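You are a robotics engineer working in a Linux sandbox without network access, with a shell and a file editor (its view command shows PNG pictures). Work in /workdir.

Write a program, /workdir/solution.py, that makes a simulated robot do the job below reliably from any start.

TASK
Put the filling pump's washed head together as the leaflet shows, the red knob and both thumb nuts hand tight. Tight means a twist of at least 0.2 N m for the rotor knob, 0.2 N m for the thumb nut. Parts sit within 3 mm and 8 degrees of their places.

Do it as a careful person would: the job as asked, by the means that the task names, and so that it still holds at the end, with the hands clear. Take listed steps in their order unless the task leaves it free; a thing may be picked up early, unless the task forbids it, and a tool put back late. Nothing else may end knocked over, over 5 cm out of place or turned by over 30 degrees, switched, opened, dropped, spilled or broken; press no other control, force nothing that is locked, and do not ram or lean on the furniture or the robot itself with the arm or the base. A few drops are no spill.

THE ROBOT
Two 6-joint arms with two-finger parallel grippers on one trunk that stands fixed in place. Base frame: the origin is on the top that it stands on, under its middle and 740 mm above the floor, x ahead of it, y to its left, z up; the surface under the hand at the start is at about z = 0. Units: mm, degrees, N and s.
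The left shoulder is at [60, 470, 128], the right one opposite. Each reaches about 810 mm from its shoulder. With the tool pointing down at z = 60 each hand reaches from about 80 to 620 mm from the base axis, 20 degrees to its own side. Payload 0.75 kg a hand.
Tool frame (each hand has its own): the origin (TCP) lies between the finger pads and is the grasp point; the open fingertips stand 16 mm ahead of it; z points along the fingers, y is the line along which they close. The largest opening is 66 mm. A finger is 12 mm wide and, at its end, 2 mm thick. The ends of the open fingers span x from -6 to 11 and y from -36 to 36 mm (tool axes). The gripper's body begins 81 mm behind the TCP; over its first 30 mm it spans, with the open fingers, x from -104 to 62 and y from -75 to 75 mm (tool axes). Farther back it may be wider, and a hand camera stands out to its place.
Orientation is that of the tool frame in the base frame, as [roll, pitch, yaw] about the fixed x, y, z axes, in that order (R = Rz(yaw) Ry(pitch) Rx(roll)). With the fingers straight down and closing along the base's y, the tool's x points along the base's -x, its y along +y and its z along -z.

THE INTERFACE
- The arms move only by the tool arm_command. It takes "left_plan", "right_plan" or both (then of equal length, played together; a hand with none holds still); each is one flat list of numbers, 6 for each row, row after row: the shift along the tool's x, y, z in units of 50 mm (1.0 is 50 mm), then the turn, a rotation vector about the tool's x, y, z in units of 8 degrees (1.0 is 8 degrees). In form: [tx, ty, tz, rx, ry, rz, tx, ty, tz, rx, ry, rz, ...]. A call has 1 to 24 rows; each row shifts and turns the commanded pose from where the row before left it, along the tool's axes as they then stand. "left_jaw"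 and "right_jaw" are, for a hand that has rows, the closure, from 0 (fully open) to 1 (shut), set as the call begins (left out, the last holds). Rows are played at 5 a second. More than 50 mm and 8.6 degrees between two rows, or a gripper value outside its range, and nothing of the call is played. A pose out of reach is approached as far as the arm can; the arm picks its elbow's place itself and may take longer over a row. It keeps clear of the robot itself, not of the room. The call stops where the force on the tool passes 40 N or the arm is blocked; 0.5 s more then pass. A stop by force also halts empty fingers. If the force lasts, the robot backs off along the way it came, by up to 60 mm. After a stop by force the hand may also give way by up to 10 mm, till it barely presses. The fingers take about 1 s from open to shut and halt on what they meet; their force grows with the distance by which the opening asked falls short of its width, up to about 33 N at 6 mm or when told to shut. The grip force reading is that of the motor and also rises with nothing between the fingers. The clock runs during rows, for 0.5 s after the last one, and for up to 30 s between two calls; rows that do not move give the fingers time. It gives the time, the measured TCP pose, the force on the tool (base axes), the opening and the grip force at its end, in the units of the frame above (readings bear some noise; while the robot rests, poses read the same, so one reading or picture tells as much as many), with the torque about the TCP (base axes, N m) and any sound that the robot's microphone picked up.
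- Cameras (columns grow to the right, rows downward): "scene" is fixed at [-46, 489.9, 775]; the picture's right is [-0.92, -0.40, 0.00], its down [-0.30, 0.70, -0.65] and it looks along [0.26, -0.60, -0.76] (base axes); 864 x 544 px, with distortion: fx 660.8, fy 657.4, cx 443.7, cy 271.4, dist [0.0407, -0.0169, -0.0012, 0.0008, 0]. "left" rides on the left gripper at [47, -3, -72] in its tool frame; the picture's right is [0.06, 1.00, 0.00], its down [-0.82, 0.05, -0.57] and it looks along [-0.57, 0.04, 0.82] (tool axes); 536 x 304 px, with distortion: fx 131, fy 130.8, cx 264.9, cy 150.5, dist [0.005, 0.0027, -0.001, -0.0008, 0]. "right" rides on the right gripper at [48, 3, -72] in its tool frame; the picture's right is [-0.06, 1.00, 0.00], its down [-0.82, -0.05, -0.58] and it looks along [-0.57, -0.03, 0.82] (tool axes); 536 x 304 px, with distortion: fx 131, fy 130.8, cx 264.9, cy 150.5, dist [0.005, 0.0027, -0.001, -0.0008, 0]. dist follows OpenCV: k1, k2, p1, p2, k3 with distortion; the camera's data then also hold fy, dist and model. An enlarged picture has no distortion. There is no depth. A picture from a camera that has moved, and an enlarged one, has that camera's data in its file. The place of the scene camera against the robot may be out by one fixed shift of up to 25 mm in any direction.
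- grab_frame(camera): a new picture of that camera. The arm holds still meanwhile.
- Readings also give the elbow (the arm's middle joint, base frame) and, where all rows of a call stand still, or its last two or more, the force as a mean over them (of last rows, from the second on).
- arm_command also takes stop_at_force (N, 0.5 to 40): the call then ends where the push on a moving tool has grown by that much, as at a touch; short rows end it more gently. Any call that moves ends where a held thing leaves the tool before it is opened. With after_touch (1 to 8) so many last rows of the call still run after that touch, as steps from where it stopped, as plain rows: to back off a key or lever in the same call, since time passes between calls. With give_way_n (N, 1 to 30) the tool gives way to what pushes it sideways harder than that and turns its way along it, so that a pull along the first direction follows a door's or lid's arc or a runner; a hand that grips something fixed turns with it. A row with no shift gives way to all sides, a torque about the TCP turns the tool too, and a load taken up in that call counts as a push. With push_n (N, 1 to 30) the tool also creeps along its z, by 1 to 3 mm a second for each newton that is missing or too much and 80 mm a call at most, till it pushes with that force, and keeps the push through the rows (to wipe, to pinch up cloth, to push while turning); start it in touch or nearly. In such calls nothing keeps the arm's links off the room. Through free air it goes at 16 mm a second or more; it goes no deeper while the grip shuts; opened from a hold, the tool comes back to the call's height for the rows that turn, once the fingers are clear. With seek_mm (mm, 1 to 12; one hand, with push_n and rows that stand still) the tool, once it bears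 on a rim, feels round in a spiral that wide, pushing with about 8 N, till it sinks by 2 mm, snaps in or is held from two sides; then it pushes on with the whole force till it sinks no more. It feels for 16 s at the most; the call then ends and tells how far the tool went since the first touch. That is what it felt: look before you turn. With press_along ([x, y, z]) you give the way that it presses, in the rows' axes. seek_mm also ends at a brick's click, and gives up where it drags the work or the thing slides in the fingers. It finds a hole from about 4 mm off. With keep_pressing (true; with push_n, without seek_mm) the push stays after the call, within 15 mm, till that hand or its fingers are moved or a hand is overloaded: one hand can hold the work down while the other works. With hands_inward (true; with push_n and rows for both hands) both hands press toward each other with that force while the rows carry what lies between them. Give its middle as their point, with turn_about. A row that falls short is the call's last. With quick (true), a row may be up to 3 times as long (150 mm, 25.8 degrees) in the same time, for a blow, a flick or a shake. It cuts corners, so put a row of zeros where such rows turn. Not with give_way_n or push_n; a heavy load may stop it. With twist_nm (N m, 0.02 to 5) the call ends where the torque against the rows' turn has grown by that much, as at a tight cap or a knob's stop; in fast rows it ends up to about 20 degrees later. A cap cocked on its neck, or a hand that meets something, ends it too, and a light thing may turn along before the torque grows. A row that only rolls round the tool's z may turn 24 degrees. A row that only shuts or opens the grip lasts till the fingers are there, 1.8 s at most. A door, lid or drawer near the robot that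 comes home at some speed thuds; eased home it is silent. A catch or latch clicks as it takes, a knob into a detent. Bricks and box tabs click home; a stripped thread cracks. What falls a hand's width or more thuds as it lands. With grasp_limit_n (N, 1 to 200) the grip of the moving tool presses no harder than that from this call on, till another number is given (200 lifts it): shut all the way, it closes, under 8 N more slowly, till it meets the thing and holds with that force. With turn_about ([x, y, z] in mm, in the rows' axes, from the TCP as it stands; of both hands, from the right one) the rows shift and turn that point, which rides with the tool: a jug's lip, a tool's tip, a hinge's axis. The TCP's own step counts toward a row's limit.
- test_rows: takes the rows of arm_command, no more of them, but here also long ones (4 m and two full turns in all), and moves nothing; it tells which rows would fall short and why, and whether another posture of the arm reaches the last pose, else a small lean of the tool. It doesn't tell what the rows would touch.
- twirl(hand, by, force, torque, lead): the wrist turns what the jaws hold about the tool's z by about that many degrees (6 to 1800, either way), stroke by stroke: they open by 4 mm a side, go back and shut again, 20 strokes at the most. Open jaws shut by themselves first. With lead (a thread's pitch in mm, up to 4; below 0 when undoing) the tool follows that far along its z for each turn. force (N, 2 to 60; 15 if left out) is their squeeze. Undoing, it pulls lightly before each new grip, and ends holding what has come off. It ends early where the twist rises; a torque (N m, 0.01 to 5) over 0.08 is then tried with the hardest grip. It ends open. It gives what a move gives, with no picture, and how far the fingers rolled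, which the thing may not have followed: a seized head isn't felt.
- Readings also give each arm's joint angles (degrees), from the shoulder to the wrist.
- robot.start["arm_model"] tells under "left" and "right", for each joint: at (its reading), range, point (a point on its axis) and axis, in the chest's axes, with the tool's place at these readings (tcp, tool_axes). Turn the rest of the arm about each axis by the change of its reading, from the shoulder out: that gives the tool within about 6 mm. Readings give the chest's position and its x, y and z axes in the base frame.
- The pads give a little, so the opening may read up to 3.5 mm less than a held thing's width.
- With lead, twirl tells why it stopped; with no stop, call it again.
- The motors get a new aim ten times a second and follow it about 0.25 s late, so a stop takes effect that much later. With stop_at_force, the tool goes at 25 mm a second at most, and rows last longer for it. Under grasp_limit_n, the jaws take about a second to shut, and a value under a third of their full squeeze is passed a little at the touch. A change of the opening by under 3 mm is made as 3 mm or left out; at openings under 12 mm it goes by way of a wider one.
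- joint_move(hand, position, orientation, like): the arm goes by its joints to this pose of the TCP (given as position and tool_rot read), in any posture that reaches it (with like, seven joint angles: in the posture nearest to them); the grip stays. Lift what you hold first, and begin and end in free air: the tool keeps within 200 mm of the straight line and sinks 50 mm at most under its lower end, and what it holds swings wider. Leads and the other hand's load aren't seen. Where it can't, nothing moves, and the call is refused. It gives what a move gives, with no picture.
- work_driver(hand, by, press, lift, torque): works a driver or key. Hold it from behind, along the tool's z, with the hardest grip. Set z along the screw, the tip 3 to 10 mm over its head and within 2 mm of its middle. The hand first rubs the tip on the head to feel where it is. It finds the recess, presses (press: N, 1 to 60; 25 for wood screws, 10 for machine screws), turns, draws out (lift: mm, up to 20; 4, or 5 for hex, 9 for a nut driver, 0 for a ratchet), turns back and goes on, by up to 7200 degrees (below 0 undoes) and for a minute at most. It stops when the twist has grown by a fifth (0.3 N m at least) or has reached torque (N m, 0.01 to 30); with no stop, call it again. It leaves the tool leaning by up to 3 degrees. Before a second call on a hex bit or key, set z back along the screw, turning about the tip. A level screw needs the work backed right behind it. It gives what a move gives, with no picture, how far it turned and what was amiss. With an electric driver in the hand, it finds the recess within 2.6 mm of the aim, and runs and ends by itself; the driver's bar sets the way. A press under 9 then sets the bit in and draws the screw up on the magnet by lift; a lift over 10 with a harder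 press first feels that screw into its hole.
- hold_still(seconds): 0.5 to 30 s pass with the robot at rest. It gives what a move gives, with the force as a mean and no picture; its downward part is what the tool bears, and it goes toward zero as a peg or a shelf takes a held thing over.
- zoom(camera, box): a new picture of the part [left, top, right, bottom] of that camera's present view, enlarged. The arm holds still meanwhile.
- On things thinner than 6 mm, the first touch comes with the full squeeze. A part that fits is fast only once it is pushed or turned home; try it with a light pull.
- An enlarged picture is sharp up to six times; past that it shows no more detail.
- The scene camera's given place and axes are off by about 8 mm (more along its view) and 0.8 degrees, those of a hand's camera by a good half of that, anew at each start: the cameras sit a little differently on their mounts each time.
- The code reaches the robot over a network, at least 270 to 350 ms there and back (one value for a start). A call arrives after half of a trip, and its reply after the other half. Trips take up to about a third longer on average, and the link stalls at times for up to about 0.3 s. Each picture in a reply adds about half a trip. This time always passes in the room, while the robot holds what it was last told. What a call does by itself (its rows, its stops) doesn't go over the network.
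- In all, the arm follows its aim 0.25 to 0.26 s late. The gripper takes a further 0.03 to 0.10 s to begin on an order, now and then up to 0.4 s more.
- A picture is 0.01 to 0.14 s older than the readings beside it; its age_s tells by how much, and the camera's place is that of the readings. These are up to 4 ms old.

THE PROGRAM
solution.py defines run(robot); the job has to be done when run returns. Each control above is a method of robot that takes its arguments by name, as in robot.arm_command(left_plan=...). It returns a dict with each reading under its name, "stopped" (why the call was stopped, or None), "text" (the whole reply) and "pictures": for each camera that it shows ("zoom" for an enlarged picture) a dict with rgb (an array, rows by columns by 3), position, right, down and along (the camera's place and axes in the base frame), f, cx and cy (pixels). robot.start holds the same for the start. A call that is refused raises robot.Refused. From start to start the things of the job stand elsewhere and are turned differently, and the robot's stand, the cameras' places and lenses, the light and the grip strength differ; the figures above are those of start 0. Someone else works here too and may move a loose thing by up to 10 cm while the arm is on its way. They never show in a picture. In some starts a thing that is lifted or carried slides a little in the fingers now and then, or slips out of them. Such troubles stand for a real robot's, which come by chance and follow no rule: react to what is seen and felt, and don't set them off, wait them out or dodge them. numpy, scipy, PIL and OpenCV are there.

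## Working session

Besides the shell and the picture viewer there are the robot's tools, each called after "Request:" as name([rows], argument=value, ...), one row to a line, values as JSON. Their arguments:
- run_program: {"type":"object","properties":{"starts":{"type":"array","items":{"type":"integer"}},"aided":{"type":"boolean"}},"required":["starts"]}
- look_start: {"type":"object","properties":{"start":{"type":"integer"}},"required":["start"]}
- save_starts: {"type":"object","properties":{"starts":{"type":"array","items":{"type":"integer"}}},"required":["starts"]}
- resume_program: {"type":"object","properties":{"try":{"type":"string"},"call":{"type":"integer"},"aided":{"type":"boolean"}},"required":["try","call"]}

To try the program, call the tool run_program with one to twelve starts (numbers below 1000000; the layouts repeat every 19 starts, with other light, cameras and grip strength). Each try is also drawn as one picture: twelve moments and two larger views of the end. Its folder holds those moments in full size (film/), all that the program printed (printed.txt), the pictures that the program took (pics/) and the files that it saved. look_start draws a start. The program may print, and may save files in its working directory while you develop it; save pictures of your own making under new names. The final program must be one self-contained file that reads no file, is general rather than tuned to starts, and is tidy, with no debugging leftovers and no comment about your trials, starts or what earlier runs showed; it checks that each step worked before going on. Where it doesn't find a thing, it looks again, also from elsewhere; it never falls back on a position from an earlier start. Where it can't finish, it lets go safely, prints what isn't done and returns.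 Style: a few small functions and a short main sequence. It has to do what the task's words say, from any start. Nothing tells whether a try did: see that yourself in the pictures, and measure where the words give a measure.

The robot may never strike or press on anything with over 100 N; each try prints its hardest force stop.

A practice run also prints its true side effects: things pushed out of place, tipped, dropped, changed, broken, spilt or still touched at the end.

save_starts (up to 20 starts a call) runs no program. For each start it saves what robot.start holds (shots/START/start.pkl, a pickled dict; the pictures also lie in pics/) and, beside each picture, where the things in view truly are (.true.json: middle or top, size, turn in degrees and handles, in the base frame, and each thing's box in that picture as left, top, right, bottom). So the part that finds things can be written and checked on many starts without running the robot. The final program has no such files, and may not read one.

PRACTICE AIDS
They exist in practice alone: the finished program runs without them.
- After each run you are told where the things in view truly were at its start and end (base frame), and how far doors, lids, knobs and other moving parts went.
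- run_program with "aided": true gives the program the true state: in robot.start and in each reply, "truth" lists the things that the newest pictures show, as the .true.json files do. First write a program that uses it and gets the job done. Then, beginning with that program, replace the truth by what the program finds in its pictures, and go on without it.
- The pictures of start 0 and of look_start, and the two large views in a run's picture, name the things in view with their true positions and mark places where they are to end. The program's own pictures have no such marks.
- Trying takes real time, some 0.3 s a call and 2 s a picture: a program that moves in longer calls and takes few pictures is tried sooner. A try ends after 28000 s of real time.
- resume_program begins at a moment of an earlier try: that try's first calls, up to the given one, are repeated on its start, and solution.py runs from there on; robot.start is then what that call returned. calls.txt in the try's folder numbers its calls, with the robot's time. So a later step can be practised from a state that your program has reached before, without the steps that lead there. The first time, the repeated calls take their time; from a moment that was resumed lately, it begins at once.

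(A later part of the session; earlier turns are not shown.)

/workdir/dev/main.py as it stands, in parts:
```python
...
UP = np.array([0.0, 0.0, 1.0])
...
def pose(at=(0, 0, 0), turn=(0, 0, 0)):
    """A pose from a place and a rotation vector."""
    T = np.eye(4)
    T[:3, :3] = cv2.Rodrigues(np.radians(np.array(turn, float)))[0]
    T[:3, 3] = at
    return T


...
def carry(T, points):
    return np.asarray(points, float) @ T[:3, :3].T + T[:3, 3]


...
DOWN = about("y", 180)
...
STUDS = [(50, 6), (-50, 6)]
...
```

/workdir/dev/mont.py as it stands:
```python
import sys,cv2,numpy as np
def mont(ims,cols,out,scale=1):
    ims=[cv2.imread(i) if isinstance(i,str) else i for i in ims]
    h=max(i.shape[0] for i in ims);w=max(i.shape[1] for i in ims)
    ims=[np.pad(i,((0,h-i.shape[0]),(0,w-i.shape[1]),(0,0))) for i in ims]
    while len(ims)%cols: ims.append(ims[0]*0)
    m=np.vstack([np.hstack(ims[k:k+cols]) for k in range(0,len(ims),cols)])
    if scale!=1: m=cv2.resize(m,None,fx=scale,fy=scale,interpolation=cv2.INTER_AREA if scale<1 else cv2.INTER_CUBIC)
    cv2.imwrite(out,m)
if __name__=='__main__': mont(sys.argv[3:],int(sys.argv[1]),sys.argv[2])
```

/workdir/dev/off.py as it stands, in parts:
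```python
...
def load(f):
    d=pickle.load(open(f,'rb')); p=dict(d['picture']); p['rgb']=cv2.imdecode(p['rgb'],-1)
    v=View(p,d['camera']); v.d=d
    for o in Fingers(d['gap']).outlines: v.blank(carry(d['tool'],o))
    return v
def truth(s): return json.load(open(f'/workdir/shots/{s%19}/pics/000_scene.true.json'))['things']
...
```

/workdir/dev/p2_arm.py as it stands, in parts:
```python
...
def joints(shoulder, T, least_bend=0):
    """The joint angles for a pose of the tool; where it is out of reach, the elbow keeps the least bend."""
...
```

```bash
cd /workdir; sed -n '/lined/,$p' runs/019_start0/log.txt | cut -c1-210
```

```text
    lined [ 0.1 -0.7 14.1] turn [-0.1 -0.2  0. ]
  #317 619.0  L=1 | [226.9, -55.5, 136.3] F [2.7, -10.1, 4.8] M [0.28, 0.2, -0.03] g 23.4 33.0  
  #318 620.1  L=1 | [226.4, -56.4, 133.4] F [2.5, -7.0, 3.5] M [0.31, 0.04, 0.03] g 23.1 32.8  
  #319 621.2  L=1 | [226.2, -56.2, 131.5] F [7.0, -19.7, 8.3] M [0.4, -0.01, 0.0] g 23.1 32.3  
  #320 622.4  L=1 | [226.3, -56.2, 131.5] F [-4.8, 17.4, 3.8] M [-0.32, -0.45, 0.02] g 23.1 33.3  
    lowered True [-0.1  0.7  6.7] turn [ 0.5 -0.1  0.1]
  #321 623.5 joint hand=left position=[226.3, -56.2, 131.5] orientation=[179.5, -0.5, -113.5] like=[72.2, 44.6, 0.0, 39.3, 0.8, 96.0, 138.7] | [226.3, -56.2, 131.4] F [-1.1, 2.9, 7.5] M [-0.08, -0.13, 0.01] g 2
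  #322 625.3  L=5 grasp_limit_n=10 L_jaw=1.0 | [226.3, -56.2, 131.4] F [-1.2, 3.5, 8.0] M [-0.06, -0.05, 0.02] g 23.7 11.6  
  #323 630.4  L=14 twist_nm=0.1 | [227.3, -55.1, 126.9] F [-4.9, 14.2, -1.7] M [-0.31, -0.07, 0.06] g 23.7 8.2  
  #324 633.0  L=5 grasp_limit_n=200 L_jaw=0.47 | [226.9, -54.8, 125.9] F [4.4, -12.6, 3.8] M [0.26, 0.24, -0.01] g 34.5 0.0  
  #325 636.8  L=15 | [226.4, -55.2, 121.5] F [2.5, -8.5, 3.9] M [0.24, 0.07, 0.0] g 34.5 0.0  
    v5 KNOB 0.77 at [223.5 -58.2 122.8] tilt 1.1 yaw -143.1
  #327 638.5  L=1 | [225.9, -56.4, 132.5] F [-3.0, 10.8, -4.9] M [-0.32, 0.03, 0.0] g 34.5 0.0  
  #328 639.7  L=1 | [226.6, -55.7, 131.1] F [5.3, -20.2, 4.7] M [0.27, 0.19, 0.03] g 34.5 0.0  
  #329 642.6  L=5 grasp_limit_n=10 L_jaw=1.0 | [226.6, -55.7, 131.3] F [-2.1, 2.9, -1.1] M [-0.08, -0.2, -0.02] g 23.7 8.7  
  regrip left 6.2 [([224.0, -56.0, 122.0], 0, 109.0)] [ -73.    56.9   26.2    1.6   97.7 -159.1]
  #330 648.5  L=15 twist_nm=0.1 | [227.1, -55.6, 131.1] F [4.0, -14.0, 0.3] M [0.22, 0.08, 0.07] g 23.7 8.7  
  #331 651.0  L=5 grasp_limit_n=200 L_jaw=0.47 | [227.1, -55.6, 130.7] F [4.5, -12.3, 4.0] M [0.3, 0.2, -0.03] g 34.5 0.0  
  #332 654.9  L=15 | [227.0, -54.6, 131.1] F [0.2, -1.8, -2.2] M [0.02, -0.03, 0.01] g 34.5 0.1  
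    v6 KNOB 0.76 at [223.2 -58.4 121.6] tilt 1.1 yaw -143.1
  #334 658.3  L=5 grasp_limit_n=10 L_jaw=1.0 | [226.6, -54.9, 132.5] F [-0.9, 1.4, -0.2] M [-0.13, 0.11, -0.07] g 23.7 8.1  
  regrip left 5.0 [([224.0, -56.0, 121.0], 0, 152.0)] [ -73.    56.4   27.     1.6   97.2 -159.9]
  #335 664.6  L=15 twist_nm=0.1 | [226.4, -54.8, 132.3] F [-2.3, 3.2, -0.3] M [-0.28, -0.06, 0.0] g 23.7 7.9  
  #336 667.1  L=5 grasp_limit_n=200 L_jaw=0.47 | [226.5, -54.7, 131.9] F [3.4, -12.4, 3.7] M [0.27, 0.2, -0.01] g 34.5 0.1  
  #337 671.2  L=15 | [227.7, -55.3, 133.1] F [5.2, -18.6, 3.6] M [0.31, 0.05, 0.0] g 34.5 0.0  
    v7 KNOB 0.71 at [223.2 -57.9 120.3] tilt 1.0 yaw -143.1
  #339 673.2  L=1 | [226.1, -54.6, 128.6] F [-3.0, 8.2, -1.3] M [-0.2, -0.13, 0.01] g 34.5 0.0  
  #340 676.0  L=5 grasp_limit_n=10 L_jaw=1.0 | [226.5, -54.3, 128.9] F [-0.4, 2.0, 2.0] M [-0.11, 0.16, -0.02] g 23.7 8.3  
  regrip left 3.7 [([224.0, -56.0, 120.0], 0, -162.0)] [ -72.8   56.    28.3    1.2   96.3 -159.1]
  #341 680.2  L=15 twist_nm=0.1 | [226.3, -54.7, 127.8] F [0.5, -0.7, 2.7] M [-0.04, -0.19, 0.01] g 23.7 8.1  
  #342 682.4  L=5 grasp_limit_n=200 L_jaw=0.47 | [225.9, -55.0, 127.9] F [-3.2, 8.9, -1.1] M [0.26, -0.05, 0.03] g 34.5 0.1  
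  #343 686.3  L=15 | [226.4, -56.1, 127.2] F [-1.4, 4.7, -0.6] M [-0.24, 0.01, -0.03] g 34.5 0.1  
    v8 KNOB 0.69 at [223.5 -58.2 119.5] tilt 1.1 yaw -143.1
  #345 689.8  L=5 grasp_limit_n=10 L_jaw=1.0 | [226.5, -56.3, 127.2] F [-4.1, 13.6, 0.9] M [-0.35, 0.05, -0.03] g 23.7 8.5  
  regrip left 2.9 [([224.0, -56.0, 119.0], 0, -119.0)] [ -72.9   56.9   27.1    1.2   96.8 -159.5]
  #346 695.7  L=15 twist_nm=0.1 | [227.5, -56.2, 126.2] F [1.8, -3.7, 2.8] M [0.24, 0.21, 0.04] g 23.7 8.3  
  #347 698.2  L=5 grasp_limit_n=200 L_jaw=0.47 | [227.5, -56.1, 125.3] F [4.0, -12.0, 3.9] M [0.25, 0.19, 0.02] g 34.5 0.1  
  #348 702.2  L=15 | [226.7, -55.5, 126.2] F [0.3, 0.6, 0.3] M [0.27, -0.02, -0.02] g 34.5 0.1  
    v9 KNOB 0.74 at [223.2 -58.1 118.3] tilt 1.1 yaw -143.1
  #350 705.7  L=5 grasp_limit_n=10 L_jaw=1.0 | [226.7, -55.4, 124.8] F [4.5, -14.7, 5.9] M [0.3, 0.21, -0.03] g 24.0 8.2  
  regrip left 1.7 [([224.0, -56.0, 117.0], 0, -74.0)] [ -72.8   56.9   27.5    1.2   96.7 -159.8]
  #351 711.7  L=15 twist_nm=0.1 | [226.9, -55.8, 123.7] F [2.7, -7.1, 1.4] M [0.22, 0.24, 0.07] g 23.7 7.9  
  #352 714.6  L=5 grasp_limit_n=200 L_jaw=0.47 | [227.2, -55.8, 123.8] F [-0.6, 4.3, -1.6] M [0.0, 0.09, 0.0] g 34.5 0.0  
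  #353 718.5  L=15 | [227.0, -55.9, 126.0] F [3.9, -11.6, 4.3] M [0.23, 0.19, -0.03] g 34.5 0.0  
    v10 KNOB 0.74 at [223.3 -58.2 117.3] tilt 1.1 yaw -143.1
  #355 721.9  L=5 grasp_limit_n=10 L_jaw=1.0 | [226.5, -56.4, 123.9] F [2.1, -7.8, 2.0] M [0.22, 0.26, -0.04] g 23.7 8.5  
  regrip left 0.7 [([224.0, -56.0, 116.0], 0, -29.0)] [ -72.9   57.1   27.3    1.2   96.5 -159.5]
  #356 727.4  L=15 twist_nm=0.1 | [233.4, -54.4, 123.5] F [2.8, -8.8, 3.7] M [-0.31, 0.03, -0.12] g 23.1 5.5 STOP stopped in row 13 (left hand): the torque grew by the amount asked; the commanded pose is now th
  TROUBLE stopped in row 13 (left hand): the torque grew by the amount asked; the commanded pose is now the measured one
  #357 729.9  L=5 grasp_limit_n=200 L_jaw=0.47 | [233.6, -54.3, 123.6] F [-2.2, 3.0, -1.0] M [-0.02, 0.12, -0.04] g 34.8 0.1  
  #358 732.6  L=8 | [231.3, -53.9, 124.2] F [-5.1, 15.4, -5.5] M [-0.3, -0.07, -0.05] g 34.8 0.2  
    v11 KNOB 0.73 at [222.7 -57.9 116.6] tilt 1.3 yaw -143.1
  #360 734.3  L=1 | [223.6, -56.6, 132.7] F [4.4, -17.7, 0.5] M [-0.13, 0.05, 0.02] g 34.8 0.1  
  #361 735.5  L=1 | [223.8, -54.9, 127.0] F [3.2, -12.9, 3.8] M [0.29, 0.01, -0.01] g 34.8 0.1  
  #362 736.6  L=1 | [226.3, -54.8, 131.7] F [-4.8, 15.8, -4.3] M [-0.33, -0.01, 0.01] g 34.8 0.1  
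  #363 738.6  L=5 grasp_limit_n=200 L_jaw=1.0 | [226.4, -55.0, 132.1] F [1.4, -9.1, 5.7] M [0.33, 0.15, -0.05] g 24.3 33.0  
  regrip left -0.0 [([224.0, -56.0, 116.0], 0, 87.0)] [-72.9  55.7  28.4   1.4  96.  -59. ]
  #364 739.7  L=1 | [225.7, -54.8, 131.9] F [-5.1, 16.9, -1.0] M [-0.23, 0.0, 0.01] g 23.7 33.0  
  #365 740.8  L=1 | [225.6, -54.7, 131.9] F [0.0, 0.6, 3.8] M [0.3, 0.23, 0.13] g 23.1 32.5  
  #366 742.0  L=1 | [225.9, -54.8, 131.9] F [0.0, -0.2, 2.4] M [0.33, 0.18, 0.2] g 23.1 32.5  
    v12 KNOB 0.72 at [222.5 -57.5 116.1] tilt 1.2 yaw -143.1
T [([224.0, -56.0, 116.0], 0, 85.0)] [([224.0, -56.0, 84.0], 0, -94.0)] -45.6935351841793
  #368 743.7  L=1 | [226.1, -54.9, 131.9] F [-0.2, -0.1, 3.1] M [0.29, 0.22, 0.29] g 23.1 33.6  
  #369 744.8  L=1 | [226.2, -55.0, 131.9] F [-3.7, 8.7, -0.4] M [0.28, 0.15, 0.36] g 23.1 33.3  
  #370 745.9  L=1 | [226.2, -55.0, 131.9] F [-3.7, 9.7, 0.6] M [0.24, 0.16, 0.45] g 23.1 33.1  
    v13 KNOB 0.76 at [222.5 -57.1 116.2] tilt 1.2 yaw -143.1
T [([224.0, -56.0, 116.0], 0, 74.0)] [([224.0, -56.0, 84.0], 0, -94.0)] -31.810451872758918
  #372 747.8  L=1 | [226.5, -55.0, 132.0] F [-3.1, 7.2, 0.3] M [0.22, 0.17, 0.45] g 23.1 33.5  
  #373 748.9  L=1 | [226.4, -55.0, 132.0] F [-6.6, 19.9, -0.7] M [-0.33, -0.06, 0.54] g 23.4 32.8  
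    v14 KNOB 0.78 at [222.8 -57.3 116. ] tilt 1.3 yaw -143.1
T [([224.0, -56.0, 116.0], 0, 68.0)] -22.6227574868348 [{'name': 'rotor knob', 'centre': [224.0, -56.0, 116.0], 'size': [26.0, 26.0, 20.0], 'yaw': 68.0, 'tilt': 0, 'foot_top_z': [106.0, 126.0]}]
  #375 751.7  L=5 grasp_limit_n=200 L_jaw=0.52 | [226.6, -55.1, 132.2] F [-4.7, 14.3, -3.2] M [0.0, 0.12, 0.02] g 32.4 0.1  
  #376 753.0  L=2 | [225.7, -54.9, 167.1] F [-5.5, 19.4, -5.1] M [-0.18, -0.23, 0.06] g 32.4 0.2  
  #377 754.1 joint hand=left position=[225.7, -54.9, 167.1] orientation=[178.8, 0.7, 126.7] like=[73.0, 46.9, 0.0, 28.2, -1.4, 104.6, 19.3] | [225.7, -54.9, 161.9] F [-2.0, 8.1, 0.1] M [-0.27, -0.06, -0.02] g 3
    v15 KNOB 0.63 at [222.6 -56.8 116.9] tilt 1.2 yaw -143.1
  FITTED knob 754.1
CHECKPOINT 7 call 378 t 754.1
===== track 754.1
  plan right 0 0.0 final
  #379 758.9  L=15 | [302.3, 404.2, 194.8] F [5.4, -1.8, 3.3] M [0.15, 0.11, -0.01] g 32.4 0.1  
  #380 763.0  R=16 R_jaw=0.53 | [306.3, -317.1, 87.9] F [1.0, 0.4, 3.9] M [-0.07, 0.17, -0.04] g 30.9 0.0  
  #381 764.1  R=1 R_jaw=0.53 | [306.7, -316.4, 76.1] F [2.0, 1.7, 4.7] M [-0.09, 0.26, -0.04] g 30.9 0.1  
    v16 TRACK 0.81 at [ 303.3 -281.2   29.3] tilt 0.6 yaw 176.2
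  plan right 0 -0.7 final
  pick [ 303.3 -281.2   29.3] 1 truth ([305.0, -282.0, 29.0], 0, 176.0)
  #383 766.2  R=2 R_jaw=0.53 | [305.6, -316.3, 61.9] F [1.6, 0.4, 4.0] M [-0.1, 0.25, -0.03] g 30.9 0.0  
  #384 767.4  R=1 | [304.3, -317.2, 54.5] F [1.1, 0.1, 4.9] M [-0.1, 0.28, -0.01] g 30.9 0.1  
  #385 768.4  R=1 | [303.7, -317.3, 49.4] F [1.6, 0.5, 5.1] M [-0.09, 0.3, -0.02] g 30.9 0.1  
  #386 770.5  R=5 grasp_limit_n=200 R_jaw=1.0 | [303.7, -316.9, 48.6] F [2.4, 0.7, 9.0] M [-0.08, 0.53, 0.04] g 21.6 33.4  
  #387 772.1  R=3 | [304.5, -317.5, 81.3] F [0.4, 0.5, -10.4] M [-0.08, -0.26, 0.04] g 21.6 33.3  
    v17 TRACK 0.77 at [ 304.5 -281.8   62. ] tilt 0.8 yaw 176.7
    held [ 0.7  0.1 -0.7] turn [ 0.  -0.1  0.5]
  #389 776.8  R=16 | [289.5, -62.5, 193.5] F [2.7, 4.3, 2.6] M [-0.27, -0.04, -0.01] g 21.6 33.0  
  #390 778.1  R=2 | [289.6, -61.9, 180.1] F [1.6, 2.6, 2.7] M [-0.21, -0.02, -0.03] g 21.6 32.6  
    v18 TRACK 0.78 at [252.8 -59.4 160.3] tilt 0.2 yaw -94.1
    v18 Group 0.66 at [222.1 -56.1  94.8] tilt 0.2 yaw -94.2
    held [63.9 -0.6 42.7] 0.1 pump [-1.1 -1.   0.4] [-0.1  0.1  0. ]
  #392 780.2  R=1 | [288.7, -60.6, 173.2] F [1.4, 1.0, 2.0] M [-0.31, -0.06, 0.0] g 21.6 32.6  
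    v19 TRACK 0.78 at [251.5 -58.1 153.7] tilt 0.2 yaw -94.1
    v19 Group 0.67 at [222.2 -56.3  94.8] tilt 0.3 yaw -94.2
    held [63.9 -0.6 42.6] 0.1 pump [-1.1 -1.   0.4] [-0.2  0.1  0.1]
  #394 782.1  R=1 | [288.7, -60.7, 172.5] F [1.7, 1.8, 1.4] M [-0.23, -0.1, 0.0] g 21.6 33.1  
  #395 783.2  R=1 | [288.9, -60.6, 171.3] F [0.8, 1.5, 1.5] M [-0.31, -0.05, 0.0] g 21.6 33.1  
  #396 784.3  R=1 | [288.3, -60.3, 170.4] F [1.6, 3.7, 1.7] M [-0.33, -0.06, -0.01] g 21.6 33.5  
    lined [-0.9 -0.1 65.9] turn [-0.1  0.1 -0. ]
  #397 785.4  R=1 | [288.2, -61.4, 167.9] F [2.1, 5.4, 2.5] M [-0.26, 0.14, -0.03] g 21.6 32.8  
  #398 786.6  R=1 | [288.8, -60.5, 162.6] F [-0.7, -0.2, -0.3] M [-0.02, -0.12, -0.02] g 21.6 33.2  
  #399 787.7  R=1 | [288.8, -60.7, 159.2] F [3.9, 7.1, 1.4] M [-0.29, -0.05, 0.01] g 21.6 33.3  
  #400 788.9  R=1 | [288.9, -60.4, 152.1] F [-1.1, -1.5, -1.6] M [0.16, -0.17, -0.01] g 21.6 32.7  
  #401 790.0  R=1 | [288.7, -60.6, 144.5] F [0.4, 2.9, 1.7] M [-0.24, 0.04, -0.02] g 21.6 33.4  
  #402 791.1  R=1 | [288.8, -60.3, 141.5] F [0.9, 1.2, 3.1] M [-0.27, 0.14, -0.01] g 21.6 32.8  
  #403 792.4  R=1 | [288.7, -61.0, 131.6] F [-0.7, -1.0, 1.2] M [-0.18, -0.07, 0.01] g 21.6 32.7  
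  #404 793.5  R=1 | [288.5, -61.1, 124.7] F [1.9, 2.0, 0.9] M [-0.23, 0.04, -0.02] g 21.6 33.1  
  #405 794.6  R=1 | [288.8, -61.1, 117.9] F [0.4, 1.5, 2.2] M [-0.23, 0.15, 0.0] g 21.6 33.3  
  #406 795.7  R=1 | [288.5, -61.3, 111.9] F [0.4, 1.2, 3.3] M [-0.24, 0.11, -0.01] g 21.6 33.1  
  #407 796.8  R=1 | [288.8, -61.2, 107.0] F [1.6, 1.4, 3.0] M [-0.3, 0.05, 0.01] g 21.6 32.1  
  #408 797.9  R=1 | [288.8, -61.1, 105.1] F [3.9, 6.6, 12.5] M [-0.57, 0.39, 0.04] g 21.6 33.0  
    lowered True [0.2 0.9 0.4] turn [0.1 0.1 0. ]
  #409 800.9  R=5 grasp_limit_n=200 R_jaw=0.59 | [288.7, -61.0, 105.2] F [1.0, 2.0, 0.3] M [-0.27, 0.03, 0.02] g 26.7 0.1  
  #410 802.8  R=5 | [289.9, -59.5, 185.3] F [-0.7, 1.8, -6.6] M [0.24, -0.09, -0.03] g 26.7 0.1  
  #411 803.9 joint hand=right position=[289.9, -59.5, 185.3] orientation=[-179.9, 0.4, 173.6] like=[60.9, 22.6, 0.0, 66.8, -0.4, 90.6, 67.3] | [289.6, -59.8, 183.1] F [1.6, 2.7, 4.8] M [-0.25, 0.14, 0.0] g 26.7
    v20 TRACK 0.78 at [251.7 -58.5  85.9] tilt 0.6 yaw -94.1
  FITTED track 803.9
CHECKPOINT 8 call 412 t 803.9
===== cover 803.9
  plan right 0 0.1 final
  #413 808.1  R=12 R_jaw=0.32 | [103.4, -288.3, 69.0] F [0.6, 1.0, 3.9] M [-0.17, 0.12, -0.04] g 44.7 0.0  
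  #414 809.2  R=1 R_jaw=0.32 | [103.3, -288.3, 56.4] F [1.0, 0.6, 4.7] M [-0.24, 0.1, -0.06] g 44.7 0.0  
    v21 COVER 0.74 at [ 117.9 -266.3   17.5] tilt 4.5 yaw 143.7
  plan right 0 -0.7 final
  pick [ 117.9 -266.3   17.5] 5 truth ([118.0, -265.0, 18.0], 5, 144.0)
  #416 811.3  R=2 R_jaw=0.32 | [103.6, -286.3, 41.9] F [-0.1, 0.8, 5.4] M [-0.3, 0.08, -0.03] g 44.7 0.1  
  #417 812.4  R=1 | [103.7, -284.9, 34.8] F [0.5, 2.0, 5.5] M [-0.25, 0.09, -0.1] g 44.7 0.1  
  #418 813.4  R=1 | [104.0, -283.7, 29.7] F [-0.2, 2.1, 4.8] M [-0.3, -0.04, 0.06] g 44.7 0.0  
  #419 815.6  R=5 grasp_limit_n=200 R_jaw=1.0 | [104.1, -284.2, 29.0] F [0.0, 0.5, 5.4] M [-0.01, 0.02, 0.05] g 35.1 32.8  
  #420 817.0  R=3 | [103.4, -285.8, 63.4] F [0.7, 0.8, -8.2] M [0.23, -0.09, 0.04] g 35.1 32.6  
    v22 COVER 0.75 at [ 116.7 -268.    52.2] tilt 4.6 yaw 143.4
    held [-0.8 -0.1  0.9] turn [-0.3 -0.  -0.1]
  #422 822.4  R=19 | [253.4, -60.5, 176.1] F [0.8, 2.0, 4.2] M [-0.26, -0.04, -0.01] g 35.1 32.5  
  #423 823.7  R=2 | [253.4, -60.4, 164.8] F [1.1, 1.1, 4.7] M [-0.24, 0.09, -0.01] g 35.1 33.1  
    v23 COVER 0.70 at [227.3 -59.  152.5] tilt 0.3 yaw -94.0
    v23 Group 0.72 at [244.  -57.8  94.7] tilt 0.6 yaw -94.0
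    held [-29.4  -0.1  24.2] 0.2 pump [-0.8  1.8  0.1] [ 0.6 -0.   0.2]
  #425 825.6  R=1 | [254.8, -58.9, 157.3] F [0.0, 1.1, 3.6] M [-0.21, 0.19, 0.0] g 35.1 33.2  
    v24 COVER 0.73 at [228.7 -57.1 145.1] tilt 0.8 yaw -93.9
    v24 Group 0.75 at [243.9 -57.6  94.6] tilt 0.8 yaw -94.0
    held [-29.4  -0.1  24.2] 0.1 pump [-1.   2.1 -0. ] [ 0.8 -0.   0.3]
  #427 827.4  R=1 | [254.1, -58.1, 152.6] F [0.4, 2.2, 3.8] M [-0.24, 0.19, -0.03] g 35.1 33.6  
    lined [ 0.1 -0.1 20.7] turn [-0. -0.  0.]
  #428 828.6  R=1 | [254.2, -58.1, 150.0] F [0.5, 1.9, 4.1] M [-0.25, 0.18, -0.02] g 35.1 32.8  
  #429 829.8  R=1 | [253.7, -58.7, 143.7] F [1.3, 2.5, 2.9] M [-0.21, 0.21, -0.01] g 35.1 32.9  
  #430 830.9  R=1 | [254.1, -58.0, 140.6] F [1.9, 1.6, 4.3] M [-0.28, 0.17, 0.0] g 35.1 33.1  
  #431 832.1  R=1 | [254.0, -58.4, 133.3] F [0.4, 2.7, 7.1] M [-0.49, 0.32, -0.03] g 35.1 33.0  
  #432 833.1  R=1 | [254.1, -57.7, 132.7] F [0.1, 1.5, 9.7] M [-0.61, 0.43, 0.01] g 35.1 33.3  
    lowered True [-0.3 -0.4  0.8] turn [0.  0.2 0.1]
  #433 835.7  R=5 grasp_limit_n=200 R_jaw=0.38 | [254.3, -57.3, 132.2] F [1.7, 3.0, 0.8] M [-0.1, -0.03, -0.03] g 41.1 0.1  
  #434 837.2  R=3 | [254.8, -56.9, 165.2] F [0.0, 0.2, -6.5] M [0.22, -0.19, 0.03] g 41.1 0.0  
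  #435 838.3 joint hand=right position=[254.8, -56.9, 165.2] orientation=[179.8, -1.4, -5.9] like=[65.4, 19.7, 0.0, 75.2, -1.4, 84.9, -108.6] | [254.6, -57.2, 163.0] F [-0.4, 2.8, 5.0] M [-0.23, 0.07, -0.01] g 
    v25 COVER 0.72 at [228.9 -56.1 121.3] tilt 0.3 yaw -93.8
  FITTED cover 838.3
CHECKPOINT 9 call 436 t 838.3
real 454 cpu 5
```

```bash
cd /workdir
cat > /tmp/a.py <<'E'
import sys; sys.path.insert(0,'/workdir/dev')
from off import *
for s in range(19):
    t=[t for t in truth(s) if t['name']=='filling pump'][0]; P=pose((*t['centre'][:2],0),UP*t['yaw'])
    out=[]
    for xy in STUDS+[(0,0)]:
        T=pose(carry(P,(*xy,141)))@DOWN
        out.append([round(joints(np.array([60,470*k,128]),T)[2]) for k in (1,-1)])
    print(s,t['centre'],t['yaw'],out, round(pickle.load(open(f'/workdir/shots/{s}/start.pkl','rb')).get('left_grip_force')))
E
python3 /tmp/a.py; for f in runs/0*/log.txt; do echo -n "$f "; grep -o "jaw=1.0 .* g [0-9.]* [0-9.]*" $f | awk '{print $NF}' | sort -n | tail -1; echo; done 2>/dev/null | grep " [0-9]"
```

```text
0 [224.0, -56.0, 62.0] -94.0 [[0, 83], [50, 55], [26, 71]] 0
1 [171.0, 41.0, 62.0] 98.0 [[85, 0], [55, 62], [72, 43]] 0
2 [221.0, -60.0, 62.0] -86.0 [[0, 84], [50, 57], [23, 72]] 0
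3 [230.0, -52.0, 62.0] -94.0 [[0, 82], [50, 52], [27, 69]] 0
4 [225.0, -50.0, 62.0] -90.0 [[0, 81], [52, 52], [30, 69]] 0
5 [225.0, -50.0, 62.0] -90.0 [[0, 81], [52, 52], [30, 69]] 0
6 [225.0, 0.0, 62.0] -90.0 [[28, 68], [68, 28], [53, 53]] 0
7 [225.0, -50.0, 62.0] -90.0 [[0, 81], [52, 52], [30, 69]] 0
8 [340.0, 4.0, 62.0] -6.0 [[0, 0], [48, 35], [31, 26]] 0
9 [171.0, -37.0, 62.0] -89.0 [[0, 83], [63, 54], [44, 70]] 0
10 [275.0, -50.0, 62.0] -90.0 [[0, 75], [44, 44], [14, 63]] 0
11 [225.0, -50.0, 62.0] -90.0 [[0, 81], [52, 52], [30, 69]] 0
12 [224.0, -51.0, 62.0] -85.0 [[0, 81], [53, 53], [29, 70]] 0
13 [198.0, -44.0, 62.0] 87.0 [[59, 54], [0, 84], [38, 70]] 0
14 [226.0, -55.0, 62.0] -85.0 [[0, 82], [51, 55], [26, 70]] 0
15 [189.0, -55.0, 62.0] 98.0 [[56, 61], [0, 86], [33, 74]] 0
16 [228.0, -45.0, 62.0] -88.0 [[0, 80], [54, 50], [32, 67]] 0
17 [352.0, -51.0, 62.0] 167.0 [[0, 57], [0, 41], [0, 48]] 0
18 [183.0, 2.0, 62.0] -173.0 [[58, 65], [53, 51], [59, 57]] 0
runs/009_start3/log.txt 23.4
runs/013_start0/log.txt 33.2
runs/013_start2/log.txt 33.5
runs/014_start0/log.txt 32.7
runs/015_start0/log.txt 32.8
runs/017_start0/log.txt 32.8
runs/018_start0/log.txt 33.1
runs/019_start0/log.txt 33.4
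```

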